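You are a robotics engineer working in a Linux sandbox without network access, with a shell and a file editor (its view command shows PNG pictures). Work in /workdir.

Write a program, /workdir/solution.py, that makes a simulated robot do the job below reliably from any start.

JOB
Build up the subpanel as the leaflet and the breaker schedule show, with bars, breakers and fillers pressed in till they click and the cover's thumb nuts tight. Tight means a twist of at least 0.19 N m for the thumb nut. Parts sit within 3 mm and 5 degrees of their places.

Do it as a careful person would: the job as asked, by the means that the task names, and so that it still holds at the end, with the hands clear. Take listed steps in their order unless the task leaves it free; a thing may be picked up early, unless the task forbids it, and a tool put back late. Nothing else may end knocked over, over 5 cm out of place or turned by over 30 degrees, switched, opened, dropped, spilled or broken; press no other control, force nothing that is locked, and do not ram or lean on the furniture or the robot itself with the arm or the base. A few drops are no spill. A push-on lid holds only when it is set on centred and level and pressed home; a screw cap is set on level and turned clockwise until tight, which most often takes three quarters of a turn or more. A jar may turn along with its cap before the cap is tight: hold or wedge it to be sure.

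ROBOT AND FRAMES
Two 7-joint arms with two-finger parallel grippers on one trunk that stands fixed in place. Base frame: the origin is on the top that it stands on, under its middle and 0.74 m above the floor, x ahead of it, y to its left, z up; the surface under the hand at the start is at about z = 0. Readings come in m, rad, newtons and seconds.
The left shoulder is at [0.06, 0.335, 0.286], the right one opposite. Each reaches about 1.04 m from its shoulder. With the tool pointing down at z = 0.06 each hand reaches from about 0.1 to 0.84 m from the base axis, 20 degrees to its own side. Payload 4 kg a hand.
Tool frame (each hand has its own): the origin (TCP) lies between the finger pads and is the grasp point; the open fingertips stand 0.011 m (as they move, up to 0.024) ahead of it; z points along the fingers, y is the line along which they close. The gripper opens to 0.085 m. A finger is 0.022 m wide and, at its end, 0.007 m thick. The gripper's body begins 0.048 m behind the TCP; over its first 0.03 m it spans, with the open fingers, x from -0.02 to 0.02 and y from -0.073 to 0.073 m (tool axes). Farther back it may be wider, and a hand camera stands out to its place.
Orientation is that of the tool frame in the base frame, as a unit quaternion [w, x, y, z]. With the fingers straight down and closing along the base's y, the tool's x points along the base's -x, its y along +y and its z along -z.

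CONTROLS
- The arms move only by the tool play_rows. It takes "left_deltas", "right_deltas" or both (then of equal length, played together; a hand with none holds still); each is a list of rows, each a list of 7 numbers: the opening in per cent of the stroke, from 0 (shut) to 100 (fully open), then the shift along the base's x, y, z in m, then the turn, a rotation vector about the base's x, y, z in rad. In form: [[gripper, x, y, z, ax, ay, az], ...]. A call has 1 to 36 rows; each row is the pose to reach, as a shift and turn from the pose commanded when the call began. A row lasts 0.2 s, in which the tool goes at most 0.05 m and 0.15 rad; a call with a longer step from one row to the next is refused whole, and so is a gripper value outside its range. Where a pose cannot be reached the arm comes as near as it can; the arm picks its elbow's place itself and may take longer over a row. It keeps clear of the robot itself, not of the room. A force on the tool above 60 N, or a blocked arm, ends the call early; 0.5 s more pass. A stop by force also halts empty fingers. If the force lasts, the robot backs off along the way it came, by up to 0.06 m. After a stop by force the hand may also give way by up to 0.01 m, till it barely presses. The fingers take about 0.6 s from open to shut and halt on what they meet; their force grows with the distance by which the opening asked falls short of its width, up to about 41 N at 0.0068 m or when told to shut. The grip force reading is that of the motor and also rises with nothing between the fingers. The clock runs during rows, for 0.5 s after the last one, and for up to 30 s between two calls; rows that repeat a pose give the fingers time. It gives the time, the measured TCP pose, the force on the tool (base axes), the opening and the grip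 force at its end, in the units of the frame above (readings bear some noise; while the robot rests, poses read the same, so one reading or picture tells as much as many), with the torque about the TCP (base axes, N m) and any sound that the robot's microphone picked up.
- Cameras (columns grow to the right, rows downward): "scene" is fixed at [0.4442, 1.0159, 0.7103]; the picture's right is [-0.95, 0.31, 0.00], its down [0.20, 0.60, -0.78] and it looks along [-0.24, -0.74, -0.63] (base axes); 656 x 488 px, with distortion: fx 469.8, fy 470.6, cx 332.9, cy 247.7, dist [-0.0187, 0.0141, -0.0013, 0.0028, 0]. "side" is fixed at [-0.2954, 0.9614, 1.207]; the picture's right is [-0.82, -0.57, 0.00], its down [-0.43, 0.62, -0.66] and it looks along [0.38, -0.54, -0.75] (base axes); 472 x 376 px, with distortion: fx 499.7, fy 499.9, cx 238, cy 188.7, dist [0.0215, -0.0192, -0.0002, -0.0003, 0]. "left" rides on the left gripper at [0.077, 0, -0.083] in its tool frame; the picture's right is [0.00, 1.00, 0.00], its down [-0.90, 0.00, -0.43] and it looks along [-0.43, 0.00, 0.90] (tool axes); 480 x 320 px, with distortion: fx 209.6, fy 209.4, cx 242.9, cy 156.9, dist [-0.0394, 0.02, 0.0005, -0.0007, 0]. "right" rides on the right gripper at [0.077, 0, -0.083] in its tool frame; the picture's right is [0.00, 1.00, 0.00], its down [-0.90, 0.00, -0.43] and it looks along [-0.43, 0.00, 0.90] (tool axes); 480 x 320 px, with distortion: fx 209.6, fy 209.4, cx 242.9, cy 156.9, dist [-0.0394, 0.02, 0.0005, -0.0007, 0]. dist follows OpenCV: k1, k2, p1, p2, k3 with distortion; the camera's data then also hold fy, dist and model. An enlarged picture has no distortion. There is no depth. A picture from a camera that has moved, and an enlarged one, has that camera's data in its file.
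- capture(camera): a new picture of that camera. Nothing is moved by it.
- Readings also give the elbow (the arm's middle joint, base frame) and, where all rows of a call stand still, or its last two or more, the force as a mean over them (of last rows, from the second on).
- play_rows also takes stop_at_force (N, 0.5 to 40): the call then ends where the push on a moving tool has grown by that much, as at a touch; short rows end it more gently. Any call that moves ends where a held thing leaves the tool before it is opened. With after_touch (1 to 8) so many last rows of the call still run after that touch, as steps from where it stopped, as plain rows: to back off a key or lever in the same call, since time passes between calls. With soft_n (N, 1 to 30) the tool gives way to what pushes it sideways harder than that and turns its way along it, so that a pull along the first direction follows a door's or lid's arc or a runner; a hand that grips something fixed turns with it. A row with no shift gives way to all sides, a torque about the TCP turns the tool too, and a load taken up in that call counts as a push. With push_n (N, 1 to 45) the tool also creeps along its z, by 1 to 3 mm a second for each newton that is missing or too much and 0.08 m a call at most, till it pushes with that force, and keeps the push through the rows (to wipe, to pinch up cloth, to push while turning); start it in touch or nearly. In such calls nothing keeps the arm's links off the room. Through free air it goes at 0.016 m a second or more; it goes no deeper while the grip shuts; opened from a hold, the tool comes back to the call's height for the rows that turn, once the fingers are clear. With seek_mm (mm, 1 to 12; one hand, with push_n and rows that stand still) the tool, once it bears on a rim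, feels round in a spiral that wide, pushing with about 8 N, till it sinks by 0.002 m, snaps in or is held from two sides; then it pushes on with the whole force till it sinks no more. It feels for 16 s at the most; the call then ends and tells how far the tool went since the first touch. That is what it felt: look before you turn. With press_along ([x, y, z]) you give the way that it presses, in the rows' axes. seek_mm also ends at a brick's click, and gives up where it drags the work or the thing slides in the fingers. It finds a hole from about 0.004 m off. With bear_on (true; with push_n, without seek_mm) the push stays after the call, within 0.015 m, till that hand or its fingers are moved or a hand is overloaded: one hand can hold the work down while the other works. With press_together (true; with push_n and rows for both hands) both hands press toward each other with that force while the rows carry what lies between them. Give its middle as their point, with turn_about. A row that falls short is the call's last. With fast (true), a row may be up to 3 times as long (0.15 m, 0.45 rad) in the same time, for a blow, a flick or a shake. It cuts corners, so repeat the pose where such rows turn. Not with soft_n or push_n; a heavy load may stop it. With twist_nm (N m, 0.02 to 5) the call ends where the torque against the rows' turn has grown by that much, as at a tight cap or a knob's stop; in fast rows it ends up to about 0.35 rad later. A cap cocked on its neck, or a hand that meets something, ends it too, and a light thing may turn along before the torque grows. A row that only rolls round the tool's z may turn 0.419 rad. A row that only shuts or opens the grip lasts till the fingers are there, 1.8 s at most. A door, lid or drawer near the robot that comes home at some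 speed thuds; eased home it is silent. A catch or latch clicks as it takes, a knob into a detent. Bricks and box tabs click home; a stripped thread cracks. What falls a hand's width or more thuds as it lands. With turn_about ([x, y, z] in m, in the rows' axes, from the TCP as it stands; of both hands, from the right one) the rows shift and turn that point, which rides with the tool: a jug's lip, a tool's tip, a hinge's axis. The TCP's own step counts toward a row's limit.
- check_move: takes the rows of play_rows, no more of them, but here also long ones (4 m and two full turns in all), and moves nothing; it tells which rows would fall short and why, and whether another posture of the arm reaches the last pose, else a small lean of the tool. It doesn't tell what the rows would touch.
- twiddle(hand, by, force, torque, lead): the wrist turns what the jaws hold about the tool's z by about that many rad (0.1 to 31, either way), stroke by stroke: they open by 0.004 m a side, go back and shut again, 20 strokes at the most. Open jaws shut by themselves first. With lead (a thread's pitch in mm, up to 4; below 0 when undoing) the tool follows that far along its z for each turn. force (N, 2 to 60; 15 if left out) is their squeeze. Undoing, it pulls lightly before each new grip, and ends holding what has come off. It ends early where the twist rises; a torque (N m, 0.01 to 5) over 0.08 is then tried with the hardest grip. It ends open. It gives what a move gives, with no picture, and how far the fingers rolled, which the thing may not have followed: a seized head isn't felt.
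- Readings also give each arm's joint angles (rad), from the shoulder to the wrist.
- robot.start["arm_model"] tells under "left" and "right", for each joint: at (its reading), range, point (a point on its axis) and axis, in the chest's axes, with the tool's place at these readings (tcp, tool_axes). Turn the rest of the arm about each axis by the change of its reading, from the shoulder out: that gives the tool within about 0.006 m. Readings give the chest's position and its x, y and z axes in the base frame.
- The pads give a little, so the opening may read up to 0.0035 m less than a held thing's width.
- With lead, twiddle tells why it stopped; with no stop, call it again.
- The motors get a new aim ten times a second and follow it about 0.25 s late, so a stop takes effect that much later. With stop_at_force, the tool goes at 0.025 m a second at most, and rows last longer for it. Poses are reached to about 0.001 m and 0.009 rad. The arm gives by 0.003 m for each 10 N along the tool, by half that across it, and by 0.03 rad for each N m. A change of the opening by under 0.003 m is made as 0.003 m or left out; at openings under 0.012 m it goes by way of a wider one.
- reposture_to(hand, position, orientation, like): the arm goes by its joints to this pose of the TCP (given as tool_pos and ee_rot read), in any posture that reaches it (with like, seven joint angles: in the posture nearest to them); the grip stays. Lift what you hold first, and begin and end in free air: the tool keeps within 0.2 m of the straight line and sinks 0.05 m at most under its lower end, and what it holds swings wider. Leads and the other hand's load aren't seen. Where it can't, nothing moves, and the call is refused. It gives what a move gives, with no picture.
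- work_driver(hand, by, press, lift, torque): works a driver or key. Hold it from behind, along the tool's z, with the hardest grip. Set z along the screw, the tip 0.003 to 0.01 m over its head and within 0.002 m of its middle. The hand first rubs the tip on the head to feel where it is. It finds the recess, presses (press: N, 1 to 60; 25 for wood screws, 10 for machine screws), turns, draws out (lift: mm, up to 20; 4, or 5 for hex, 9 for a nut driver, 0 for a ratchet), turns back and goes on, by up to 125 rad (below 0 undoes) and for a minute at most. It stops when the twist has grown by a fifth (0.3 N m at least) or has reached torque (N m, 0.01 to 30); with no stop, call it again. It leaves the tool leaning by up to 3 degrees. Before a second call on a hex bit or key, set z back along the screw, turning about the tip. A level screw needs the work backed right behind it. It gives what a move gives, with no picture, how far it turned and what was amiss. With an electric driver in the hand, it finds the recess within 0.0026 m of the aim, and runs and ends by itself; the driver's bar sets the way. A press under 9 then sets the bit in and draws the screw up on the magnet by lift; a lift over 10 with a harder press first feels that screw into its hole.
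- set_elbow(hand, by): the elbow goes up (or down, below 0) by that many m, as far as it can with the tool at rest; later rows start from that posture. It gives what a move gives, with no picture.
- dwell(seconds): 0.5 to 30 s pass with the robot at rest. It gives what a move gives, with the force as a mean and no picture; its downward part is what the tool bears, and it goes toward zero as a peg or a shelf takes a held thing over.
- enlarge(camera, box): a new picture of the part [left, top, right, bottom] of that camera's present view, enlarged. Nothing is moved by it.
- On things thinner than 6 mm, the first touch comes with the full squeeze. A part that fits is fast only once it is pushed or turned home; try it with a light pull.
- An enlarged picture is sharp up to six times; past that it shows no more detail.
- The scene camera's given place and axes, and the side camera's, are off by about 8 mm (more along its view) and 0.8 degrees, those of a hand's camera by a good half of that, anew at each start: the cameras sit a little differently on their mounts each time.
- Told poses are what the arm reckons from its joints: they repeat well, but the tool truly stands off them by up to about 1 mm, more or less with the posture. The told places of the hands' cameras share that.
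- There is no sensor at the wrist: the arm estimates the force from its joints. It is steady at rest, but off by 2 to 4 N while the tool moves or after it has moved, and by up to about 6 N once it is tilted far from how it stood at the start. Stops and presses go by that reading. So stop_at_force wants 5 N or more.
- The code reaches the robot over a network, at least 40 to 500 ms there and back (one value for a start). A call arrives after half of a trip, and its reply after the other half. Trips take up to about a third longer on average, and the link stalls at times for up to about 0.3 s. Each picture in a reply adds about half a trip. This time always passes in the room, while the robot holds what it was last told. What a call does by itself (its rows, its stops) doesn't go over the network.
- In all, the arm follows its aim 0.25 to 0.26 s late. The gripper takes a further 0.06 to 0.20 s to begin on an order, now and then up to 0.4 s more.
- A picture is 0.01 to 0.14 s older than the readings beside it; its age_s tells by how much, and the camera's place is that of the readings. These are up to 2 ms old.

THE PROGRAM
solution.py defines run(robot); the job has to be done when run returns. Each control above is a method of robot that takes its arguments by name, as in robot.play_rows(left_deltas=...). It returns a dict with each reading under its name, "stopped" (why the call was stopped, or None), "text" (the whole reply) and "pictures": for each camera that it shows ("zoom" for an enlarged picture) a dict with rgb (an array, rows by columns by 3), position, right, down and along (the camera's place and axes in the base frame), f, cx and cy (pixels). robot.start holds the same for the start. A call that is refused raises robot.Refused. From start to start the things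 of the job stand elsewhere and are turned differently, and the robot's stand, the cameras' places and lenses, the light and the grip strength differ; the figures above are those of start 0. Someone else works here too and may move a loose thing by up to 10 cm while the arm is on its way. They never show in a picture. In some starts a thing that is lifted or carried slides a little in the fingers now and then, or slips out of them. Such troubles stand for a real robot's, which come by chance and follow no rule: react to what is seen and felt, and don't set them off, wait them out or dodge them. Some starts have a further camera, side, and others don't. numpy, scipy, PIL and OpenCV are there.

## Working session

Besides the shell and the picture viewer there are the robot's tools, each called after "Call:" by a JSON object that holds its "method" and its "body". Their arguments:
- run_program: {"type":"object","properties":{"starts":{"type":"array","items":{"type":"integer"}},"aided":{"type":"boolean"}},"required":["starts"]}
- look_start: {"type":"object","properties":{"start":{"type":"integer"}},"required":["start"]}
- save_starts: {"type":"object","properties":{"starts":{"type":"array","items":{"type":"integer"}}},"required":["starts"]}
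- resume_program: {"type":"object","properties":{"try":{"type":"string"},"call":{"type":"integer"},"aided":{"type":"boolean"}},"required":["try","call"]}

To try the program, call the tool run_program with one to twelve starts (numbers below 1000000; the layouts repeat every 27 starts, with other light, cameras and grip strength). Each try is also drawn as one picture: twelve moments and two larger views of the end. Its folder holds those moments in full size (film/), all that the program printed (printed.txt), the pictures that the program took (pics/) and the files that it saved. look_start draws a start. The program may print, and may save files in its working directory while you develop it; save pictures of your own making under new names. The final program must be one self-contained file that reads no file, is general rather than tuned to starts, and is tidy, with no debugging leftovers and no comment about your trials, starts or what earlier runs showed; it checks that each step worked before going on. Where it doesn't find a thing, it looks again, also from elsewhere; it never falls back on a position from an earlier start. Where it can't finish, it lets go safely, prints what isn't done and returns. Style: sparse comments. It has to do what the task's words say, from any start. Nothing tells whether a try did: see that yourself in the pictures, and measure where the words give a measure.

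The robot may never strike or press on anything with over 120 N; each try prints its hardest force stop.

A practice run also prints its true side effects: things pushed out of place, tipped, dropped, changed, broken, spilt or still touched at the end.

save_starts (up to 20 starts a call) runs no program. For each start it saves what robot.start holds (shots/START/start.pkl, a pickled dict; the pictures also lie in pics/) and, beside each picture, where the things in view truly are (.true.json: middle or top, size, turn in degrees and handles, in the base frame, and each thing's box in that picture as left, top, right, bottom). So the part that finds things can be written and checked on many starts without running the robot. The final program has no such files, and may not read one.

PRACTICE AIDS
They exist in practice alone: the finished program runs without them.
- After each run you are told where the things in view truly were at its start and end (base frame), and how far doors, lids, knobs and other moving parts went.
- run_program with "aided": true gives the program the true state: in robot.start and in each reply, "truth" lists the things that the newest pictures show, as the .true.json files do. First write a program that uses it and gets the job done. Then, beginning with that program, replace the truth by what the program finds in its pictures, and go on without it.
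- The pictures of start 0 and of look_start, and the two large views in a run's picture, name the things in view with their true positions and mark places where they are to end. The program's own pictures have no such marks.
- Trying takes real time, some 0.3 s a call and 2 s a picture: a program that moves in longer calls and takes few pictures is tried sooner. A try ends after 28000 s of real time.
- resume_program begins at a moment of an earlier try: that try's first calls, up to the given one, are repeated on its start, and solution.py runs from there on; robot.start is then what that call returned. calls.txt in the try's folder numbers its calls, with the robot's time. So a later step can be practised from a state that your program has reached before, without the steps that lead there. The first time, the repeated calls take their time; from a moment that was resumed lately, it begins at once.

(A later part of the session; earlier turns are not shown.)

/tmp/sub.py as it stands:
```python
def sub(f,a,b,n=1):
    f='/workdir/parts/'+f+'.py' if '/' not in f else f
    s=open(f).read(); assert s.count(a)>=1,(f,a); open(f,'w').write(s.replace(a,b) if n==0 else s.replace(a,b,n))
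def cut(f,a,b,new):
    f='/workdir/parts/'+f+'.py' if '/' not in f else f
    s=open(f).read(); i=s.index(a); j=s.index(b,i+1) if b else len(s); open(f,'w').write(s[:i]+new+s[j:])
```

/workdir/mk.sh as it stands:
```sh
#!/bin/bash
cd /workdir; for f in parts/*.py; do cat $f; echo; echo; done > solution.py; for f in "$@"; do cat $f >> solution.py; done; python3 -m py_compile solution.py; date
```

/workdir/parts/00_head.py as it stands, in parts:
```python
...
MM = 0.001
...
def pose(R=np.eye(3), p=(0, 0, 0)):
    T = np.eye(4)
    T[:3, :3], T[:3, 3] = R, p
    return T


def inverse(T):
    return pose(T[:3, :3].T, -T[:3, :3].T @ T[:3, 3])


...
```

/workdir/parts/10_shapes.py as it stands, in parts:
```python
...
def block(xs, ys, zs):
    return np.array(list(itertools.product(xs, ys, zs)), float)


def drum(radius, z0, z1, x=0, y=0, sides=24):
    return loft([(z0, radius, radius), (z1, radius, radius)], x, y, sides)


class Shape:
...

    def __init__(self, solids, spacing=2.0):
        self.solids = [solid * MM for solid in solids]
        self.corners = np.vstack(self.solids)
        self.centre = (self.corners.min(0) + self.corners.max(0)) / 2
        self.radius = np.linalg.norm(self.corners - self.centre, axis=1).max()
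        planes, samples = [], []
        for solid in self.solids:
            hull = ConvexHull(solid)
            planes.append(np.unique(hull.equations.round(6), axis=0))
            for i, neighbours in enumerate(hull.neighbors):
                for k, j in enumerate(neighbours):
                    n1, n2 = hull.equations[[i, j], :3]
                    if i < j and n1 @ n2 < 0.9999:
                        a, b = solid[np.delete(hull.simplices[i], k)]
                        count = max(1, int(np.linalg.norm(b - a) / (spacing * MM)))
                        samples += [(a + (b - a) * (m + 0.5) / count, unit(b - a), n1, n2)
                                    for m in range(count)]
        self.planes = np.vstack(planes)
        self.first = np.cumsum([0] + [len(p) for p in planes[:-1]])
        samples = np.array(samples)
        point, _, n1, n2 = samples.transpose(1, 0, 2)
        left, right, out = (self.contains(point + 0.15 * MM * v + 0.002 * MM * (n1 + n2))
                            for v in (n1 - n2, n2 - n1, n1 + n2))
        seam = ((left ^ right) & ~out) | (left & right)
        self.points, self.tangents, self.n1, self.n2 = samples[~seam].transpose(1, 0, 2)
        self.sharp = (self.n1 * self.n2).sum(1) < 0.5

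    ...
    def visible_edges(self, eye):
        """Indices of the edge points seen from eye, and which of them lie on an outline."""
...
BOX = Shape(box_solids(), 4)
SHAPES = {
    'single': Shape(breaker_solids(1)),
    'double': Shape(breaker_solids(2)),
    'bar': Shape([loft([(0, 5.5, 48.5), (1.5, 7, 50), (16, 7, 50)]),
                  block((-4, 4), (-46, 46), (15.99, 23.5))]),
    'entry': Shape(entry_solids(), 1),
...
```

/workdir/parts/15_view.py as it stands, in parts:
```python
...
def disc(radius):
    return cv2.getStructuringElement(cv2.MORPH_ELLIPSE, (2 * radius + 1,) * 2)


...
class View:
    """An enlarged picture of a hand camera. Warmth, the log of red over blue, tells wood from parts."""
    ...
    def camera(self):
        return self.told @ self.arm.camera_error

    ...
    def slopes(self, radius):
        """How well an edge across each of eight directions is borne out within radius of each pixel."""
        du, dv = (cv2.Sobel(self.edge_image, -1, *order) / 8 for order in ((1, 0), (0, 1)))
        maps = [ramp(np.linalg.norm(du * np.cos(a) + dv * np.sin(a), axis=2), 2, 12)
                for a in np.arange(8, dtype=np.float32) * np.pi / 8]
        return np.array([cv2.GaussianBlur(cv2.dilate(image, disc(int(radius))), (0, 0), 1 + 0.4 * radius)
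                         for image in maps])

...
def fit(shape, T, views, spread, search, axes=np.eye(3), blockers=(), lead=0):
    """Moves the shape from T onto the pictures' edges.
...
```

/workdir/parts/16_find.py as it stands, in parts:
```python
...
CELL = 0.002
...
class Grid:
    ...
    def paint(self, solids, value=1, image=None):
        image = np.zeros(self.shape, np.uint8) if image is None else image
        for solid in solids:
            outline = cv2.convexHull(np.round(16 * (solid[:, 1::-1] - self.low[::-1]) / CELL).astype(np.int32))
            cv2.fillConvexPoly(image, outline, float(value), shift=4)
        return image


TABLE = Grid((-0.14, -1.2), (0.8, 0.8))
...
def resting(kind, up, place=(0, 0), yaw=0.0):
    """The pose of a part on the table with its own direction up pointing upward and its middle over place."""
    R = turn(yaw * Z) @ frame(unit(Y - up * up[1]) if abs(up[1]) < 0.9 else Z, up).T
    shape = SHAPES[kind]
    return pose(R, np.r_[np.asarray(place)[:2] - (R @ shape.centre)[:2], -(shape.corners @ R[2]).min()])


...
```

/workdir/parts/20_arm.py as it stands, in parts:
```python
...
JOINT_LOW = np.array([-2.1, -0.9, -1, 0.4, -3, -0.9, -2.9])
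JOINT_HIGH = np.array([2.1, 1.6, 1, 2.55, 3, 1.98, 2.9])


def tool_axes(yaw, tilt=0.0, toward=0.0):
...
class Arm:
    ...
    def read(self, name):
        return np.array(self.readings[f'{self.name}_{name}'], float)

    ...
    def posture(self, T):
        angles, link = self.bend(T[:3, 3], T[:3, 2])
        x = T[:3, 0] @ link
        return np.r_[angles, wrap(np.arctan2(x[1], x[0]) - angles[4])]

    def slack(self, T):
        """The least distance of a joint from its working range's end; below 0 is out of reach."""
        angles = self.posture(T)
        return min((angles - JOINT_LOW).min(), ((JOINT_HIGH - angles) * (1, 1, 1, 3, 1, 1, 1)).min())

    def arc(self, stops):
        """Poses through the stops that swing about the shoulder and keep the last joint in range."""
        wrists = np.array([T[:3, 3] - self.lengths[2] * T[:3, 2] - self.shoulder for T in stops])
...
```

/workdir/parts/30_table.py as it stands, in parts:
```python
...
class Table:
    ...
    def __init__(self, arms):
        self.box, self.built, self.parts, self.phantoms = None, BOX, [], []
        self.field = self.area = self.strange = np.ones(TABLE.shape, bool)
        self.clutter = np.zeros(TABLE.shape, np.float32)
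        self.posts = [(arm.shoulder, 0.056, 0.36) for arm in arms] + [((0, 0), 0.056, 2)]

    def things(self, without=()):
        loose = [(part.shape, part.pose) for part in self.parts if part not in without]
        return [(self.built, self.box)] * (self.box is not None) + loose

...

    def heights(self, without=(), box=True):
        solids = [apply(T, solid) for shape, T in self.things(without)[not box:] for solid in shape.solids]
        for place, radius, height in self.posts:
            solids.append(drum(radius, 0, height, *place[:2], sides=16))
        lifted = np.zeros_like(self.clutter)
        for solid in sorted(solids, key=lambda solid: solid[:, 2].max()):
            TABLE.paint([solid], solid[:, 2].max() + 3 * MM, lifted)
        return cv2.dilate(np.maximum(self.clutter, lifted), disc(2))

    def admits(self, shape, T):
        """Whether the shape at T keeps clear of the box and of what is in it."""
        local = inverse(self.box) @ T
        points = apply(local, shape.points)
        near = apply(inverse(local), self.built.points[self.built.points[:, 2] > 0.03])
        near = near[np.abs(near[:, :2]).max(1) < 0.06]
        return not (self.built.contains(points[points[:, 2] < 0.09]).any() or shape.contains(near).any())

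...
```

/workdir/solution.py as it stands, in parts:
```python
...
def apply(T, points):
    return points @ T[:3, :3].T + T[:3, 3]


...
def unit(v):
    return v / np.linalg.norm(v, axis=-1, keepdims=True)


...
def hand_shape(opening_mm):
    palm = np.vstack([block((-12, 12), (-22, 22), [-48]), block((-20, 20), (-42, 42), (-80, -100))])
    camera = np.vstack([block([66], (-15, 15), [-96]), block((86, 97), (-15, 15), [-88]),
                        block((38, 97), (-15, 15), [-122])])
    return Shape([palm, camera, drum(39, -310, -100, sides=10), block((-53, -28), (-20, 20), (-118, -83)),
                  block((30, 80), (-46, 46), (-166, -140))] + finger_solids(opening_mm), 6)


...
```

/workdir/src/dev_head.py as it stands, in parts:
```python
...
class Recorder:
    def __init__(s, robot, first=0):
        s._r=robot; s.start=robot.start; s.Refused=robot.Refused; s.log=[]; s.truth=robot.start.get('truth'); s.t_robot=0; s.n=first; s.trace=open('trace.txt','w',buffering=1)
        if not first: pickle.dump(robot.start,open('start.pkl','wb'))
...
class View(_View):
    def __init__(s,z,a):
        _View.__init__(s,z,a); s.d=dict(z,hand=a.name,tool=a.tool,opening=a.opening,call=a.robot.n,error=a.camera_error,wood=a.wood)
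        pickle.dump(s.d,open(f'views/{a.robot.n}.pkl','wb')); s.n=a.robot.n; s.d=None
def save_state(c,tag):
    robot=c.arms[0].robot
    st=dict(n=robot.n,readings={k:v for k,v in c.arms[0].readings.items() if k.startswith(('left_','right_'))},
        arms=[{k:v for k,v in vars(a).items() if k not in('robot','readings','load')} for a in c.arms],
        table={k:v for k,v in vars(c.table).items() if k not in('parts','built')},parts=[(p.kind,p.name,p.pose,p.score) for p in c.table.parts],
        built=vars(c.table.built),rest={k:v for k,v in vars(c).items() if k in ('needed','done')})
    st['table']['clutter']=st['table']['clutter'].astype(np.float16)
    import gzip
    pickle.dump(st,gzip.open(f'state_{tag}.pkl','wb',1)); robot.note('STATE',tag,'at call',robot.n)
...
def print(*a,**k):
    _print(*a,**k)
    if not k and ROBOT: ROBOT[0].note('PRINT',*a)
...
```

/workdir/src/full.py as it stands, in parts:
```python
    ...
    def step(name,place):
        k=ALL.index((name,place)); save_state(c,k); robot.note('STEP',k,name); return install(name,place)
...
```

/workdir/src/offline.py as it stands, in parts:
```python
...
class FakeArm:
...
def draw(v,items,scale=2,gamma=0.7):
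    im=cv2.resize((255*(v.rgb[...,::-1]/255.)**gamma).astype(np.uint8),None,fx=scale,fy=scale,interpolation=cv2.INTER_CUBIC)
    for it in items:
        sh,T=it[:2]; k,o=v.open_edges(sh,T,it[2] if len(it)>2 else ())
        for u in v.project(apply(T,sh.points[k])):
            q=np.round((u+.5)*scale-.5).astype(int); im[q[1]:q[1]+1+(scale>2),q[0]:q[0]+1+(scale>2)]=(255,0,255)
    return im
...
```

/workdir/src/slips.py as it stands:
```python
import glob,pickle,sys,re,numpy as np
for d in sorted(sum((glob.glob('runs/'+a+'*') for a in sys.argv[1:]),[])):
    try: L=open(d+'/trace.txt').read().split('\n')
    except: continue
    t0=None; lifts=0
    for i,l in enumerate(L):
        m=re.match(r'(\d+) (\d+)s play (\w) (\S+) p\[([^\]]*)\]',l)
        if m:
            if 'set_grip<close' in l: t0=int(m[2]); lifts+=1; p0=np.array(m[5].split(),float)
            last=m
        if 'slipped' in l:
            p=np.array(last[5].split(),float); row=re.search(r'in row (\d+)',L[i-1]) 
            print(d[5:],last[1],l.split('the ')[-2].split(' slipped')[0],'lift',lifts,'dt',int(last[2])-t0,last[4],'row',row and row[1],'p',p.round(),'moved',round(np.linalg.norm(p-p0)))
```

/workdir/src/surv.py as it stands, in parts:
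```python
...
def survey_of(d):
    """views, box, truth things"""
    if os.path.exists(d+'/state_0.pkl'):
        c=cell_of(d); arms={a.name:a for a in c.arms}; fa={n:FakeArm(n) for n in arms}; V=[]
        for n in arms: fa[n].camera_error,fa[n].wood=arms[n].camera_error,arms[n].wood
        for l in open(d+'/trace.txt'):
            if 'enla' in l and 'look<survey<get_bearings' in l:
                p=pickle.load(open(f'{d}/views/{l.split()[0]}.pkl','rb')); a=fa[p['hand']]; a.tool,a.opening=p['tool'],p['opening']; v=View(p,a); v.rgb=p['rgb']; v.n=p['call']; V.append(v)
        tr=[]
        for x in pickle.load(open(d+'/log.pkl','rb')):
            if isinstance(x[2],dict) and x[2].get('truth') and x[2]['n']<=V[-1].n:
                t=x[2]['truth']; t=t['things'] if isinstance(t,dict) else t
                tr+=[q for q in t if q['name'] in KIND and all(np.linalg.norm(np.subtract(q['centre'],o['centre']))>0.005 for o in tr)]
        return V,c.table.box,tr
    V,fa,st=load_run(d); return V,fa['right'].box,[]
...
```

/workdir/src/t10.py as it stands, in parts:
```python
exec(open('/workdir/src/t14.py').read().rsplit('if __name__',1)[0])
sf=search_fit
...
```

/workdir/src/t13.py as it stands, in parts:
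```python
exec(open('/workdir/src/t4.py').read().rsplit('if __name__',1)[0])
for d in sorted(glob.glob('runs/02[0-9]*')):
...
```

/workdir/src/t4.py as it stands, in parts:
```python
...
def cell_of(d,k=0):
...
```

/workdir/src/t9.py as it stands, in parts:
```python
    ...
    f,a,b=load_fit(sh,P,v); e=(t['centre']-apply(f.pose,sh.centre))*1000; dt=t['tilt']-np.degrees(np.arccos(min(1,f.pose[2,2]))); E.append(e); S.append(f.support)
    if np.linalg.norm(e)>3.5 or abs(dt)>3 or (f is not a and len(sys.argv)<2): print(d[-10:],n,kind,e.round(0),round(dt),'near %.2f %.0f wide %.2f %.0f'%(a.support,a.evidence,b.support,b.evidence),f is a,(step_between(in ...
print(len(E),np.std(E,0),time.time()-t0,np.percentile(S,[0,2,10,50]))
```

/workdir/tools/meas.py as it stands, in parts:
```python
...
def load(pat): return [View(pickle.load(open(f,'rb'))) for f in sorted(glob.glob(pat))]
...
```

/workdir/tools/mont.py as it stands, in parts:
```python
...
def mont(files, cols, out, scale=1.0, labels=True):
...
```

```bash
cd /workdir; cat > src/t15.py <<'E'
import pickle,sys,re
sys.path.insert(0,'/workdir')
from solution import *
np.set_printoptions(linewidth=200)
res,RS,RJ,el,LS,LL=pickle.load(open('runs/024_start35/post.pkl','rb'))
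H=hand_shape(45)
import matplotlib; matplotlib.use('Agg'); import matplotlib.pyplot as plt
fig,ax=plt.subplots(1,2,figsize=(14,7))
for T,t in res:
    P=apply(T,H.points); r=np.hypot(P[:,0]-RS[0],P[:,1]-RS[1])
    k='g' if 'every' in t else 'r' if 'body' in t else 'b' if 'other arm' in t else 'j'
    if k=='j': continue
    w=T[:3,3]-LL[2]*T[:3,2]
    d=unit((w-LS)[:2]); s=np.clip(-LS[:2]@d,0,np.linalg.norm((w-LS)[:2])); m=np.linalg.norm(LS[:2]+s*d)
    ax[0].plot(m,np.hypot(P[:,0],P[:,1]).min(),k+'.')
    if k!='r': ax[1].plot(r[P[:,2]<.2].min(initial=.3),np.hypot(*(w-RS)[:2]),k+'.')
ax[0].set_xlabel('arm line to mast'); ax[0].set_ylabel('hand to mast'); ax[1].set_xlabel('hand low to base'); ax[1].set_ylabel('wrist to base')
plt.savefig('v/a.png',dpi=70)
E
python3 src/t15.py 2>&1| tail -5
```

```text
Traceback (most recent call last):
  File "/workdir/src/t15.py", line 7, in <module>
    import matplotlib; matplotlib.use('Agg'); import matplotlib.pyplot as plt
    ^^^^^^^^^^^^^^^^^
ModuleNotFoundError: No module named 'matplotlib'
```

```bash
cd /workdir; cat > src/t15.py <<'E'
import pickle,sys,re
sys.path.insert(0,'/workdir')
from solution import *
np.set_printoptions(linewidth=200)
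res,RS,RJ,el,LS,LL=pickle.load(open('runs/024_start35/post.pkl','rb'))
H=hand_shape(45)
im=np.full((500,1000,3),255,np.uint8)
for k in range(0,500,50):
    cv2.line(im,(0,499-k),(1000,499-k),(220,)*3); cv2.line(im,(k,0),(k,500),(220,)*3); cv2.line(im,(k+500,0),(k+500,500),(220,)*3)
for T,t in res:
    P=apply(T,H.points); r=np.hypot(P[:,0]-RS[0],P[:,1]-RS[1])
    k='g' if 'every' in t else 'r' if 'body' in t else 'b' if 'other arm' in t else 'j'
    if k=='j': continue
    c={'g':(0,160,0),'r':(0,0,255),'b':(255,0,0)}[k]
    w=T[:3,3]-LL[2]*T[:3,2]
    d=unit((w-LS)[:2]); s=np.clip(-LS[:2]@d,0,np.linalg.norm((w-LS)[:2])); m=np.linalg.norm(LS[:2]+s*d)
    cv2.circle(im,(int(m*2000),499-int(np.hypot(P[:,0],P[:,1]).min()*1000)),3,c,-1)
    if k!='r': cv2.circle(im,(500+int(r.min()*4000),499-int(np.hypot(*(w-RS)[:2])*1000)),3,c,-1)
cv2.imwrite('v/a.png',im)
E
python3 src/t15.py 2>&1| tail -5
```

```text
(no output)
```

View /workdir/v/a.png

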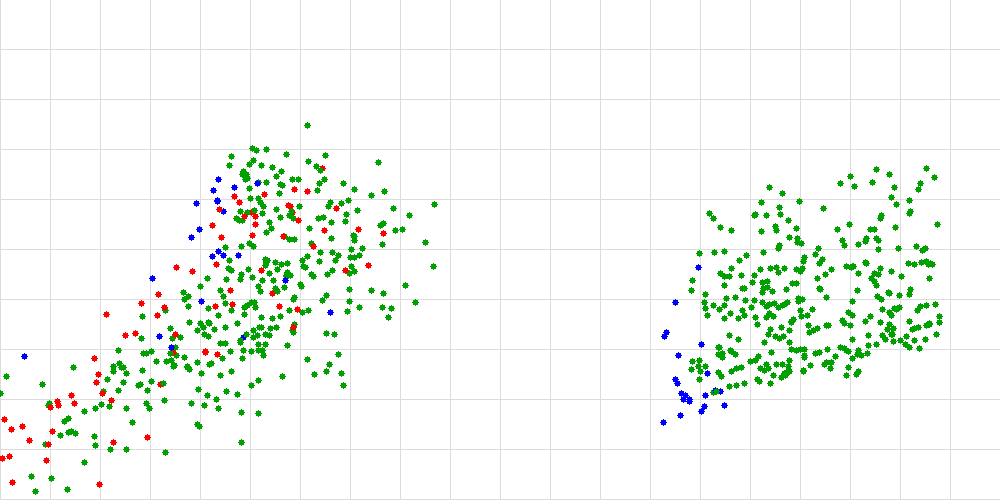

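View /workdir/start0/pics/000_side.png

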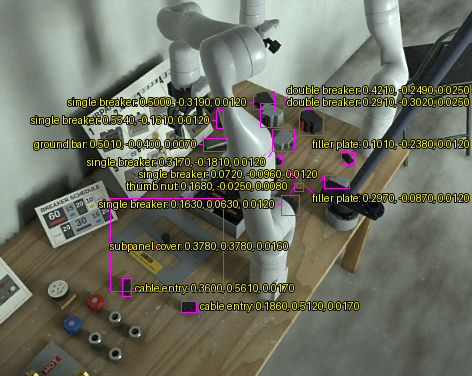

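```bash
cd /workdir; cat > src/t15.py <<'E'
import pickle,sys,re
sys.path.insert(0,'/workdir')
from solution import *
np.set_printoptions(linewidth=200)
res,RS,RJ,el,LS,LL=pickle.load(open('runs/024_start35/post.pkl','rb'))
H=hand_shape(45)
im=np.full((600,1200,3),255,np.uint8)
def px(p,o=0): return (int(o+200+ (p[0]-0.06)*1000),int(450-(p[1]+0.33)*1000))
for o in (0,600):
    cv2.circle(im,px(RS,o),56,(0,0,0)); cv2.circle(im,px((0,0),o),56,(0,0,0))
for T,t in res:
    P=apply(T,H.points); r=np.hypot(P[:,0]-RS[0],P[:,1]-RS[1])
    k='g' if 'every' in t else 'r' if 'body' in t else 'b' if 'other arm' in t else 'j'
    if k in 'jb': continue
    c={'g':(0,160,0),'r':(0,0,255),'b':(255,0,0)}[k]
    w=T[:3,3]-LL[2]*T[:3,2]
    o=600*(k=='r')
    cv2.circle(im,px(T[:3,3],o),3,c,-1); cv2.line(im,px(T[:3,3],o),px(w,o),c)
cv2.imwrite('v/a.png',im)
E
python3 src/t15.py 2>&1| tail -5
```

```text
(no output)
```

View /workdir/v/a.png

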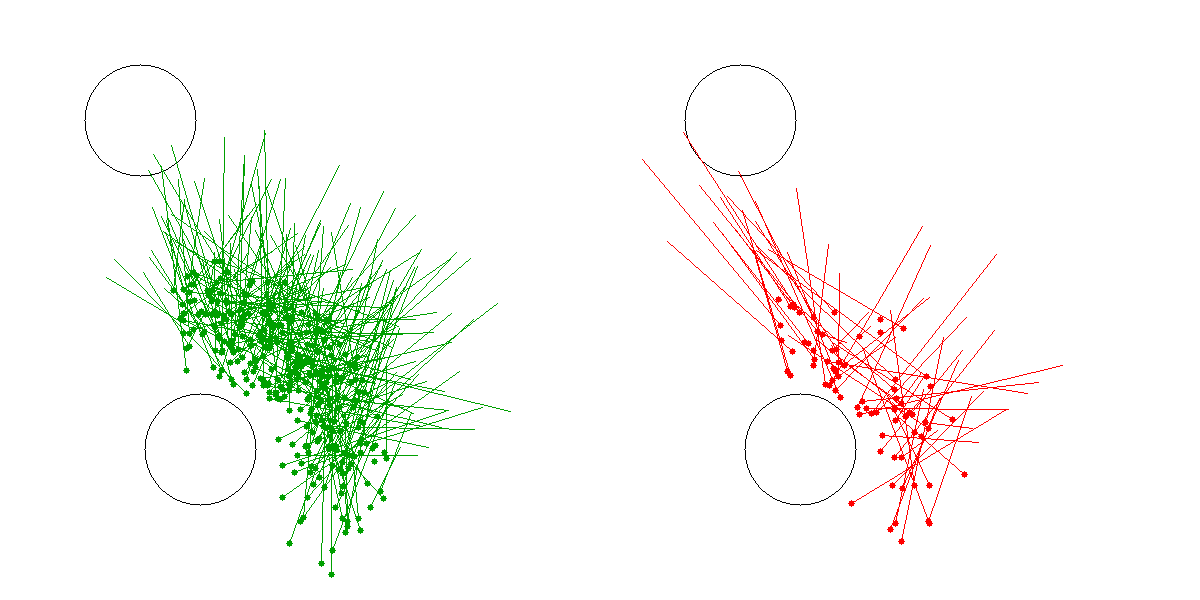

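```bash
cd /workdir; cat tr.sh; grep -n "out of reach\|stopped.*body\|PRINT" runs/023_start35/trace.txt | cut -c1-330 | head -24
```

```text
#!/bin/bash
# tr.sh run pattern before after
grep -v "chec . can_follow\|enla . \|park<travel" /workdir/runs/$1/trace.txt | grep -m${5:-1} -B$3 -A$4 "$2" | sed "s/; the commanded pose.*//; s/{'stopped': .stopped in//; s/the force on the tool changed by as much as was asked/TOUCH/; s/  */ /g" | cut -c1-190
254:    PRINT Trouble with the 60 A breaker: a pose is out of the right arm's reach
746:590 1436s play l travel<reach<pick p[ 125.6 -274.2  218.5] F[ 2. -0.  1.] w34.6 {'left hand out of reach, approached as far as the arm can': 'row 29 (row 29: the arm would meet the other arm; short by 0.045 m and 0.0 rad)'}
749:593 1442s play l travel<reach<pick p[ 124.8 -274.   220.7] F[ 0. -0. -0.] w34.6 {'left hand out of reach, approached as far as the arm can': 'row 1 (row 1: the arm would meet the other arm; short by 0.017 m and 0.0 rad)'}
750:    PRINT Trouble with the thumb nut: a pose is out of the left arm's reach
752:594 1447s play l travel<reach<pick p[ 126.9 -274.9  249.3] F[-0.  0.  0.] w34.6 {'left hand out of reach, approached as far as the arm can': 'row 6 (row 6: the arm would meet the other arm; short by 0.0 m and 0.07 rad)'}
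755:597 1459s play l travel<reach<pick p[ 128.  -270.7  190.1] F[ 0. -0. -1.] w34.6 {'left hand out of reach, approached as far as the arm can': 'row 2 (row 2: the arm would meet the other arm; short by 0.025 m and 0.0 rad)'}
756:    PRINT Trouble with the thumb nut: a pose is out of the left arm's reach
758:598 1470s play l travel<reach<pick p[ 129.2 -272.   250.8] F[ 0.  1. -2.] w34.6 {'left hand out of reach, approached as far as the arm can': 'row 6 (row 6: the arm would meet the other arm; short by 0.0 m and 0.122 rad)'}
761:601 1481s play l travel<reach<pick p[ 133.  -275.1  211.2] F[ 1. -0. -2.] w34.6 {'left hand out of reach, approached as far as the arm can': 'row 1 (row 1: the arm would meet the other arm; short by 0.008 m and 0.0 rad)'}
762:    PRINT Trouble with the thumb nut: a pose is out of the left arm's reach
764:602 1492s play l travel<reach<pick p[ 124.8 -265.8  218.5] F[ 0. -2. -0.] w34.6 {'left hand out of reach, approached as far as the arm can': 'row 10 (row 10: the arm would meet the other arm; short by 0.006 m and 0.0 rad)'}
767:605 1496s play l travel<reach<pick p[ 124.2 -266.   220.6] F[ 2.  0. -1.] w34.6 {'left hand out of reach, approached as far as the arm can': 'row 1 (row 1: the arm would meet the other arm; short by 0.017 m and 0.0 rad)'}
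768:    PRINT Trouble with the thumb nut: a pose is out of the left arm's reach
770:606 1508s play l travel<park<travel p[ 124.4 -266.1  287.7] F[ 1. -1. -0.] w34.6 {'left hand out of reach, approached as far as the arm can': 'row 2 (row 2: the arm would meet the other arm; short by 0.021 m and 0.0 rad)'}
802:    PRINT Trouble with the thumb nut: there is no way to take the thumb nut
816:642 1809s play l travel<reach<pick p[ 125.6 -275.4  217.4] F[-1. -2.  0.] w46.0 {'left hand out of reach, approached as far as the arm can': 'row 9 (row 9: the arm would meet the other arm; short by 0.006 m and 0.0 rad)'}
819:645 1814s play l travel<reach<pick p[ 125.9 -275.   215.9] F[ 1. -2. -1.] w46.0 {'left hand out of reach, approached as far as the arm can': 'row 1 (row 1: the arm would meet the other arm; short by 0.012 m and 0.0 rad)'}
820:    PRINT Trouble with the thumb nut: a pose is out of the left arm's reach
826:649 1828s play l pick<bring<install p[ 121.5 -267.5  129. ] F[ 1. -2.  1.] w46.0 {'left hand out of reach, approached as far as the arm can': "row 8 (row 8: the arm would meet the robot's body; short by 0.001 m and 0.105 rad)"}
827:650 1829s play l feel<pick<bring p[ 121.7 -267.3  127.4] F[ 1. -2.  1.] w46.0 {'left hand out of reach, approached as far as the arm can': "row 1 (row 1: the arm would meet the robot's body; short by 0.004 m and 0.017 rad)"}
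830:653 1834s play l rise<pick<bring p[ 121.1 -267.9  168. ] F[-0. -1.  1.] w45.6 {'left hand out of reach, approached as far as the arm can': 'row 3 (row 3: the arm would meet the other arm; short by 0.02 m and 0.0 rad)'}
831:    PRINT Trouble with the thumb nut: the fingers missed the thumb nut
832:654 1836s play l travel<look<look_around p[ 122.7 -266.5  168.3] F[ 3.  0. -2.] w85.1 {'left hand out of reach, approached as far as the arm can': 'row 1 (row 1: the arm would meet the other arm; short by 0.043 m and 0.0 rad)'}
833:655 1837s play l travel<look<look_around p[ 123.4 -266.4  168.6] F[ 3. -2.  0.] w85.1 {'stopped': "stopped in row 1 (left hand): the arm was blocked (hand on the robot's body); the commanded pose is now the measured one", 'left hand out of reach, approached as far as the arm can': 'row 1 (row 1: the arm would meet the other 
```

```bash
cd /workdir; cat runs/02[23]*/trace.txt | grep -o "'out of reach': '[^']*'\|'out of reach': \"[^\"]*\"" | sed 's/[-0-9.]\+/#/g' | sort | uniq -c | sort -rn | head -12 | cut -c1-250; for d in runs/02[23]*; do echo $d $(grep -c "out of reach" $d/trace.txt) $(grep -c " repo " $d/trace.txt); done
```

```text
runs/022_start25 0 5
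runs/022_start28 0 14
runs/023_start27 0 20
runs/023_start30 2 18
runs/023_start31 0 12
runs/023_start32 2 9
runs/023_start34 0 24
runs/023_start35 21 20
runs/023_start36 0 10
runs/023_start40 0 23
runs/023_start42 0 10
runs/023_start43 3 15
runs/023_start45 1 19
runs/023_start46 0 8
```

```bash
cd /workdir; cat src/sf.py | head -40; cat src/t4.py | head -40; ls runs/023_start34/views | sort -n | awk '$1+0>=255 && $1+0<=275' | tr '\n' ' '
```

```text
# show fits: sf.py rundir call [call...]
exec(open('/workdir/src/offline.py').read())
def lv(d,n):
    p=pickle.load(open(f'{d}/views/{n}.pkl','rb')); a=FakeArm(p['hand']); a.tool,a.opening,a.camera_error,a.wood=p['tool'],p['opening'],p['error'],p['wood']
    v=View(p,a); v.rgb=p['rgb']; return v
if __name__=='__main__':
    d=sys.argv[1]; F=pickle.load(open(d+'/fits.pkl','rb')); ims=[]
    for n in map(int,sys.argv[2:]):
        v=lv(d,n); im=draw(v,[(BOX if k=='box' else SHAPES[k],T) for m,k,T,*_ in F if m==n],2 if len(sys.argv)<7 else 1)
        cv2.putText(im,str(n),(5,20),0,0.6,(0,255,0),2); ims.append(im)
    mont(ims,2 if len(ims)<5 else 3,'/workdir/v/a.png',0.7 if 1<len(ims)<5 else 1)
# offline planner test on state_0.pkl files or survey dirs
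exec(open('/workdir/src/offline.py').read())
import os,gzip
class C: pass
def cell_of(d,k=0):
    c=C(); c.barred=[]
    if os.path.exists(d+f'/state_{k}.pkl'):
        st=pickle.load(gzip.open(d+f'/state_{k}.pkl')); c.arms=[]
        for x in st['arms']:
            a=Arm.__new__(Arm); vars(a).update(x); a.readings=st['readings']; a.load=None; c.arms.append(a)
        c.table=Table.__new__(Table); vars(c.table).update(st['table']); c.table.clutter=c.table.clutter.astype(np.float32); c.table.parts=[Part(*p) for p in st['parts']]; c.table.built=Shape.__new__(Shape); vars(c.table.built).update(st['built']); c.needed=st['rest']['needed']
    else:
        V,fa,st=load_run(d); c.arms=[Arm(Fake(st),n,st) for n in('left','right')]
        tb=c.table=Table(c.arms); tb.box=fa['right'].box; tb.parts=[Part(*a) for a in pickle.load(open(d+'/parts.pkl','rb'))]
        tb.map_clutter(V)
    if not hasattr(c.table,'area') or c.table.area.all(): c.table.mark_out()
    c.table.phantoms=getattr(c.table,'phantoms',[]); c.__class__=Builder
    return c
def dry(c,stop=None):
    tb=c.table; out=[]
    for k,(name,p) in enumerate(STEPS):
        if k==stop: break
        seat=pose(p=np.array(p)*MM); txt=name[:2]+':'
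        for _ in range(9):
            try: part,P,act,mv=c.choose(name,seat)
            except Trouble as e: txt+='FAIL'; part=next((q for q in tb.parts if q.name==name),None); break
            txt+=('*' if part.name!=name else '')+mv.arm.name[0].upper()+('~' if mv.grasp.play>PLAY else '')+('' if part.kind not in BREAKERS or act=='seat' or mv.grasp.width==0.076 else str(round(mv.grasp.width*1000)))+{'seat':'s','pass':'p','set down':'d','drag':'g'}[act]
            if act=='pass':
                e,T,g=P.meeting(mv.arm,mv.grasp); act,mv=P.after_pass(c.other(mv.arm),g); txt+=act[2].replace('t','d').replace('a','s')
            if act=='seat':
                lean=round(np.degrees(np.arccos(-mv.grasp.tool[2,2]))); txt+=str(lean or ''); break
            part.pose=mv.goal
        else: txt+='LOOP'
        if part in tb.parts: tb.parts.remove(part)
        tb.built=tb.built.joined(SHAPES[KINDS[name]],seat); out.append(txt)
    return out
if __name__=='__main__':
    for d in sys.argv[1:]:
        c=cell_of(d); t=time.time(); out=dry(c)
        print(d.split('start')[-1],(c.table.box[:2,3]*100).round(),'%ds'%(time.time()-t),*out)
260.pkl 262.pkl 264.pkl 266.pkl 268.pkl 270.pkl 272.pkl 274.pkl 
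```

```bash
cd /workdir; python3 - <<'E'
import pickle,cv2,numpy as np
ims=[]
for d,n in (('023_start34',260),('023_start45',275),('023_start42',184),('023_start36',139)):
    z=pickle.load(open(f'runs/{d}/views/{n}.pkl','rb')); print(z['rgb'].shape,z['f']); ims.append(z['rgb'])
cv2.imwrite('v/a.png',np.vstack([np.hstack(ims[:2]),np.hstack(ims[2:])])[...,::-1])
E
```

```text
(320, 480, 3) 328.4
(320, 480, 3) 328.4
(320, 480, 3) 328.4
(320, 480, 3) 328.4
```

View /workdir/v/a.png

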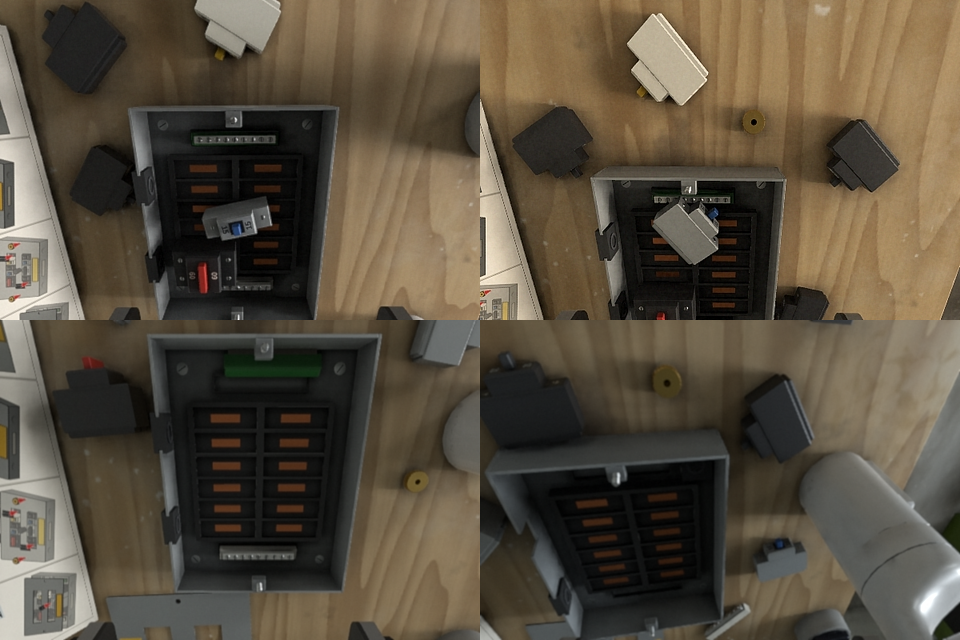

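```bash
cd /workdir; cat src/sub.py; cat src/offline.py; python3 - <<'E'
exec(open('/workdir/src/sub.py').read())
sub('20_arm','''        angles = self.posture(T)
        return min((angles - JOINT_LOW).min(), ((JOINT_HIGH - angles) * (1, 1, 1, 3, 1, 1, 1)).min())
''','''        angles = self.posture(T)
        from_other_arm = T[:3, 3] - self.lengths[2] * T[:3, 2] - self.shoulder * (1, -1, 1)
        return min((angles - JOINT_LOW).min(), ((JOINT_HIGH - angles) * (1, 1, 1, 3, 1, 1, 1)).min(),
                   2 * (INWARD_SWING + self.side * angles[0]), 4 * (np.hypot(*from_other_arm[:2]) - 0.1))
''')
sub('20_arm','''JOINT_HIGH = np.array([2.1, 1.6, 1, 2.55, 3, 1.98, 2.9])
''','''JOINT_HIGH = np.array([2.1, 1.6, 1, 2.55, 3, 1.98, 2.9])
INWARD_SWING = 1.72
''')
sub('10_shapes','def __init__(self, solids, spacing=2.0):','def __init__(self, solids, spacing=2.0, most=100):')
sub('10_shapes','count = max(1, int(np.linalg.norm(b - a) / (spacing * MM)))','count = int(np.clip(np.linalg.norm(b - a) / (spacing * MM), 1, most))')
sub('10_shapes','''block((-4, 4), (-46, 46), (15.99, 23.5))]),''','''block((-4, 4), (-46, 46), (15.99, 23.5))], 1, 26),''')
E
sed -i "s/if k not in('parts','built')}/if k not in('parts','built','phantoms')}/; s/c.table.parts=\[Part(\*p) for p in st\['parts'\]\];/c.table.phantoms=[]; c.table.parts=[Part(*p) for p in st['parts']];/" src/dev_head.py; grep -c phantoms src/dev_head.py; ./mk.sh
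```

```text
def sub(f,a,b,n=1):
    f='/workdir/parts/'+f+'.py' if '/' not in f else f
    s=open(f).read(); assert s.count(a)>=1,(f,a); open(f,'w').write(s.replace(a,b) if n==0 else s.replace(a,b,n))
def cut(f,a,b,new):
    f='/workdir/parts/'+f+'.py' if '/' not in f else f
    s=open(f).read(); i=s.index(a); j=s.index(b,i+1) if b else len(s); open(f,'w').write(s[:i]+new+s[j:])
import pickle,sys,glob,json,time
sys.path.insert(0,'/workdir/tools')
from mont import mont
for f in sorted(glob.glob('/workdir/parts/*.py')): exec(compile(open(f).read(),f,'exec'))
np.set_printoptions(precision=2,suppress=True,linewidth=170)
class Fake:
    class Refused(Exception): pass
    def __init__(s,start): s.start=start
class FakeArm:
    def __init__(s,name): s.name=name; s.camera_error=np.eye(4)
def load_views(d,arms=None,name='views.pkl'):
    arms=arms or {n:FakeArm(n) for n in('left','right')}; V=[]
    for p in pickle.load(open(f'{d}/{name}','rb')):
        a=arms[p['hand']]; a.tool,a.opening=p['tool'],p['opening']; v=View(p,a); v.rgb=p['rgb']; v.d=p; V.append(v)
    for a in arms.values():
        if not hasattr(a,'wood'): a.wood=wood_tone([v for v in V if v.arm is a][:18])
    return V,arms
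def draw(v,items,scale=2,gamma=0.7):
    im=cv2.resize((255*(v.rgb[...,::-1]/255.)**gamma).astype(np.uint8),None,fx=scale,fy=scale,interpolation=cv2.INTER_CUBIC)
    for it in items:
        sh,T=it[:2]; k,o=v.open_edges(sh,T,it[2] if len(it)>2 else ())
        for u in v.project(apply(T,sh.points[k])):
            q=np.round((u+.5)*scale-.5).astype(int); im[q[1]:q[1]+1+(scale>2),q[0]:q[0]+1+(scale>2)]=(255,0,255)
    return im
def yaw_of(T): return np.degrees(np.arctan2(-T[0,1],T[1,1]))
KIND={'cable entry':'entry','subpanel cover':'cover','double breaker':'double','single breaker':'single','neutral bar':'bar','ground bar':'bar','filler plate':'filler','thumb nut':'nut'}
def load_run(d):
    V,arms=load_views(d); out=pickle.load(open(d+'/out.pkl','rb'))
    for n,a in arms.items(): a.camera_error,a.box=out[n]
    return V,arms,pickle.load(open(d+'/start.pkl','rb'))
2
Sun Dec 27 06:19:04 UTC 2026
```

```bash
cd /workdir; python3 - <<'E'
exec(open('/workdir/src/sub.py').read())
cut('30_table','    def heights(self','    def admits','''    def surface(self, without=(), box=True):
        solids = [apply(T, solid) for shape, T in self.things(without)[not box:] for solid in shape.solids]
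        solids += [drum(0.056, 0, height, *place[:2], sides=16) for place, height in self.posts]
        tops = np.zeros_like(self.clutter)
        for solid in sorted(solids, key=lambda solid: solid[:, 2].max()):
            TABLE.paint([solid], solid[:, 2].max(), tops)
        return tops

    def heights(self, without=(), box=True):
        """What the hands keep above."""
        tops = self.surface(without, box)
        return cv2.dilate(np.maximum(self.clutter, tops + np.float32(3 * MM) * (tops > 0)), disc(2))

''')
sub('30_table',"[(arm.shoulder, 0.056, 0.36) for arm in arms] + [((0, 0), 0.056, 2)]","[(arm.shoulder, 0.36) for arm in arms] + [((0, 0), 2)]")
E
cat > parts/35_strays.py <<'E'
# ---------------------------------------------------------------- parts that have fallen

RANDOM = np.random.default_rng(0)
ASPECTS = unit(RANDOM.normal(size=(400, 3))).astype(np.float32)


@lru_cache(None)
def aspects(kind):
    """For each of the ASPECTS, some of the part's edge points seen from there, their tangents and their weight."""
    shape = SHAPES[kind]
    seen = [shape.visible_edges(shape.centre + 0.3 * direction)[0] for direction in ASPECTS]
    picks = np.array([indices[np.linspace(0, len(indices) - 1, 48).astype(int)] for indices in seen])
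    edges = np.concatenate([shape.points[picks] - shape.centre, shape.tangents[picks]], 1)
    return edges.transpose(0, 2, 1).astype(np.float32), np.array([len(indices) for indices in seen])


def edge_evidence(kind, R, centres, view, slopes):
    """How much of the part's edges the view bears out, for each of many poses."""
    edges, weights = aspects(kind)
    to_camera = inverse(view.camera)
    R, centres = (to_camera[:3, :3] @ R).astype(np.float32), apply(to_camera, centres).astype(np.float32)
    aspect = (np.einsum('nij,ni->nj', R, centres) @ ASPECTS.T).argmin(1)
    points, tangents = np.split(R @ edges[aspect], 2, 2)
    points = points + centres[..., None]
    x, y = points[:, 0] / points[:, 2], points[:, 1] / points[:, 2]
    angle = np.arctan2(x * tangents[:, 2] - tangents[:, 0], tangents[:, 1] - y * tangents[:, 2])
    u, v = (np.clip(view.focal * w + middle + 0.5, 0, size - 1).astype(int)
            for w, middle, size in zip((x, y), view.middle, view.size))
    direction = (angle * 8 / np.pi + 16.5).astype(int) % 8
    return slopes.take((direction * view.size[1] + v) * view.size[0] + u).mean(1) * weights[aspect]


def tumbles(kind, count, chance, surface):
    """Random poses, as turns and middles, of a part that has come down where chance is high."""
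    shape = SHAPES[kind]
    sides = [resting(kind, up)[:3, :3] for up in ([Z] if kind == 'cover' else (X, Y, Z, Z, -X, -Y, -Z))]
    leans = RANDOM.normal(size=(count, 3)) * RANDOM.choice([0.02, 0.15, 0.4], (count, 1))
    leans[:, 2] = 0
    R = (Rotation.from_rotvec(leans) * Rotation.from_rotvec(RANDOM.uniform(0, 2 * np.pi, (count, 1)) * Z)).as_matrix()
    R = R @ np.array(sides)[RANDOM.integers(len(sides), size=count)]
    cells = np.argwhere(chance > 0)[RANDOM.choice((chance > 0).sum(), count, p=chance[chance > 0] / chance.sum())]
    centres = np.c_[TABLE.low + CELL * cells, np.zeros(count)]
    points = np.tensordot(RANDOM.permutation(shape.points)[:60] - shape.centre, R, (1, 2)) + centres
    centres[:, 2] = (surface[TABLE.cells(points)].T - points[..., 2]).max(0)
    return R, centres
E
cat > src/t16.py <<'E'
exec(open('/workdir/src/t4.py').read().rsplit('if __name__',1)[0])
cv2.setNumThreads(1)
def lv(d,n):
    p=pickle.load(open(f'{d}/views/{n}.pkl','rb')); a=FakeArm(p['hand']); a.tool,a.opening,a.camera_error,a.wood=p['tool'],p['opening'],p['error'],p['wood']
    v=View(p,a); v.rgb=p['rgb']; return v
def state_before(d,n):
    import re
    return max(int(m[1]) for m in re.finditer(r'STATE (\d+) at call (\d+)',open(d+'/trace.txt').read()) if int(m[2])<=n)
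def truth_at(d,n):
    for name,k,r in pickle.load(open(d+'/log.pkl','rb')):
        if isinstance(r,dict) and r['n']==n: 
            t=r['truth']; return t['things'] if isinstance(t,dict) else t
def contrast(view,radius):
    S=view.slopes(radius)
    return np.array([s-cv2.blur(s,(25,25))-0.1 for s in S])
def search(kind,views,chance,surface,count=100000):
    shape=SHAPES[kind]
    R,c=(np.concatenate(x) for x in zip(*(tumbles(kind,10000,chance,surface) for _ in range(count//10000))))
    for tol,keep,kids in ((4,1500,12),(3,600,20),(2,300,25),(1.3,100,40),(0.8,50,40),(0.6,50,0)):
        maps=[contrast(v,tol*MM*v.focal/np.linalg.norm(v.camera[:3,3]-c[0])) for v in views]
        s=np.concatenate([sum(edge_evidence(kind,R[i:i+2000],c[i:i+2000],v,m) for v,m in zip(views,maps)) for i in range(0,len(R),2000)])
        if tol<4:
            best=s.reshape(-1,last).argmax(1)+last*np.arange(len(s)//last); R,c,s=R[best],c[best],s[best]
        o=np.argsort(-s)[:keep]; R,c,s=R[o],c[o],s[o]
        if kids:
            last=kids; step=RANDOM.normal(size=(keep,kids,6))*tol*MM*0.8; step[:,0]=0; step=step.reshape(-1,6)
            R=Rotation.from_rotvec(step[:,3:]*1.5/shape.radius).as_matrix()@R.repeat(kids,0); c=c.repeat(kids,0)+step[:,:3]
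    return [pose(r,p-r@shape.centre) for r,p in zip(R,c)],s
if __name__=='__main__':
    ims=[]
    for d,ns,kind in (('023_start34',(260,262,264,266),'single'),('023_start45',(275,277,279,281),'single'),('023_start42',(184,186,188,190),'bar'),('023_start36',(139,141,143,145),'entry')):
        d='runs/'+d; c=cell_of(d,state_before(d,ns[0])); c.table.posts=[]; V=[lv(d,n) for n in ns]; tb=c.table
        chance=TABLE.paint([apply(tb.box,BOX.corners)]).astype(float)
        t=time.time(); Ts,s=search(kind,V,chance,tb.surface(),300000); t1=time.time()-t
        F=[fit(SHAPES[kind],T,V,(0.003,)*3+(0.1,)*3,0.003,blockers=[(tb.built,tb.box)]) for T in Ts[:12]]
        print(d,'%.1fs %.1fs'%(t1,time.time()-t-t1),s[:8].round())
        for f in sorted(F,key=lambda f:-f.evidence)[:4]: print('  ',(apply(f.pose,SHAPES[kind].centre)*1000).round(),f.pose[2,:3],'%.2f %.0f'%(f.support,f.evidence))
        f=max(F,key=lambda f:f.evidence); ims.append(draw(V[0],[(SHAPES[kind],f.pose)],1))
    mont(ims,2,'/workdir/v/a.png',1)
E
OMP_NUM_THREADS=1 timeout 570 python3 src/t16.py
```

```text
runs/023_start34 13.7s 1.3s [260. 257. 255. 252. 249. 242. 239. 238.]
   [319. 107.  57.] [-0.01 -0.01  1.  ] 0.85 547
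   [319. 107.  57.] [-0.01 -0.01  1.  ] 0.85 545
   [319. 107.  57.] [0.01 0.01 1.  ] 0.85 544
   [319. 107.  57.] [-0.01 -0.    1.  ] 0.85 544
runs/023_start45 10.7s 1.0s [265. 263. 260. 258. 255. 255. 252. 249.]
   [ 319. -597.   36.] [ 1.   -0.07  0.04] 0.83 559
   [ 319. -597.   36.] [-1.    0.07  0.04] 0.82 554
   [ 319. -597.   36.] [-1.    0.07  0.03] 0.84 552
   [ 319. -597.   36.] [-1.    0.07  0.04] 0.82 552
runs/023_start42 10.3s 0.9s [142. 128. 117. 106. 103. 103. 103. 102.]
   [ 320. -183.   21.] [0.01 0.1  1.  ] 0.63 307
   [ 324. -182.   21.] [0.01 0.03 1.  ] 0.59 260
   [ 312. -303.   16.] [1.   0.   0.01] 0.60 173
   [ 313. -306.   27.] [-0.97 -0.24  0.04] 0.50 144
runs/023_start36 12.0s 1.3s [396. 364. 353. 350. 349. 346. 345. 344.]
   [ 233. -389.   59.] [-0.06 -0.89 -0.45] 0.54 262
   [ 234. -391.   57.] [-0.19 -0.98  0.06] 0.56 233
   [ 234. -394.   68.] [ 0.12 -0.96 -0.26] 0.46 226
   [ 232. -389.   60.] [-0.15 -0.96 -0.23] 0.52 199
```

View /workdir/v/a.png

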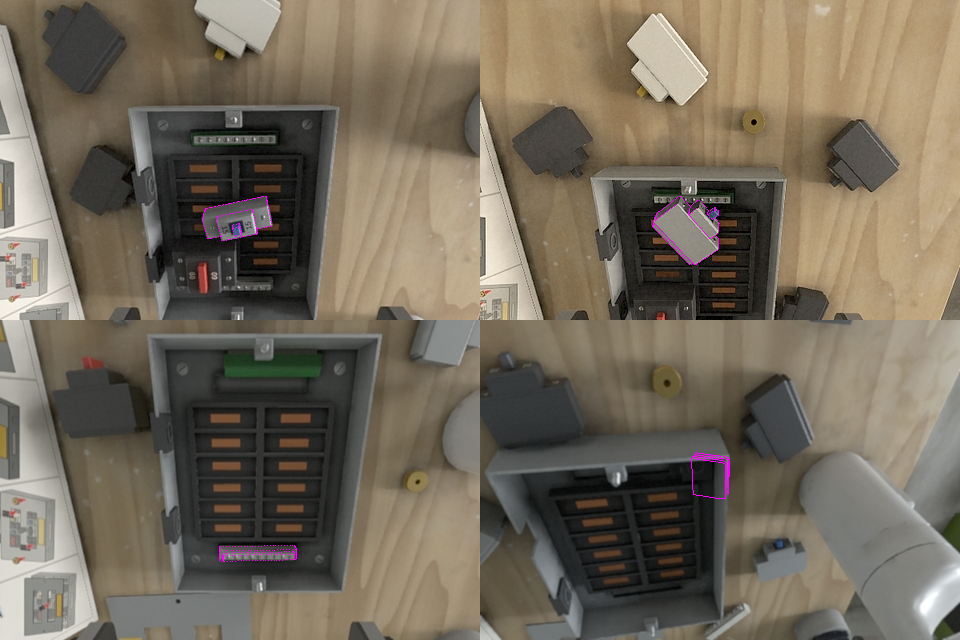

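```bash
cd /workdir; python3 src/slips.py 023 2>&1 | cut -c1-200 | head -30
```

```text
023_start27 225 15 A breaker lift 10 dt 1 rise<pick<bring row 4 p [ 220. -168.  164.] moved 95
023_start27 385 20 A breaker lift 19 dt 2 rise<pick<bring row 5 p [ 556. -159.  115.] moved 94
023_start27 396 20 A breaker lift 20 dt 2 rise<pick<bring row 5 p [ 568. -143.  101.] moved 80
023_start32 167 neutral bar lift 5 dt 12 travel<reach<hand_over row None p [383.  14. 156.] moved 358
023_start34 258 15 A breaker lift 11 dt 4 travel<reach<lower row 10 p [360. 133. 168.] moved 350
023_start34 258 15 A breaker lift 11 dt 4 travel<reach<lower row None p [360. 133. 168.] moved 350
023_start34 321 15 A breaker lift 13 dt 1 rise<pick<bring row 5 p [148. -48. 159.] moved 91
023_start34 451 20 A breaker lift 18 dt 7 travel<reach<set_down row 17 p [ 37. 192. 178.] moved 194
023_start34 485 20 A breaker lift 20 dt 2 rise<pick<bring row 5 p [222. -72. 168.] moved 100
023_start34 634 20 A breaker lift 25 dt 3 travel<reach<lower row 6 p [204. 175. 168.] moved 144
023_start34 634 20 A breaker lift 25 dt 3 travel<reach<lower row None p [204. 175. 168.] moved 144
023_start34 649 20 A breaker lift 26 dt 2 rise<pick<bring row 4 p [172. 177. 144.] moved 75
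023_start36 87 cable entry lift 1 dt 10 travel<reach<lower row 33 p [ 422. -229.  138.] moved 349
023_start36 87 cable entry lift 1 dt 10 travel<reach<lower row None p [ 422. -229.  138.] moved 349
023_start42 182 ground bar lift 7 dt 14 travel<reach<lower row 24 p [ 345. -374.  140.] moved 354
023_start42 182 ground bar lift 7 dt 14 travel<reach<lower row None p [ 345. -374.  140.] moved 354
023_start45 271 15 A breaker lift 11 dt 7 travel<reach<lower row 27 p [ 344. -590.  197.] moved 281
023_start45 271 15 A breaker lift 11 dt 7 travel<reach<lower row None p [ 344. -590.  197.] moved 281
```

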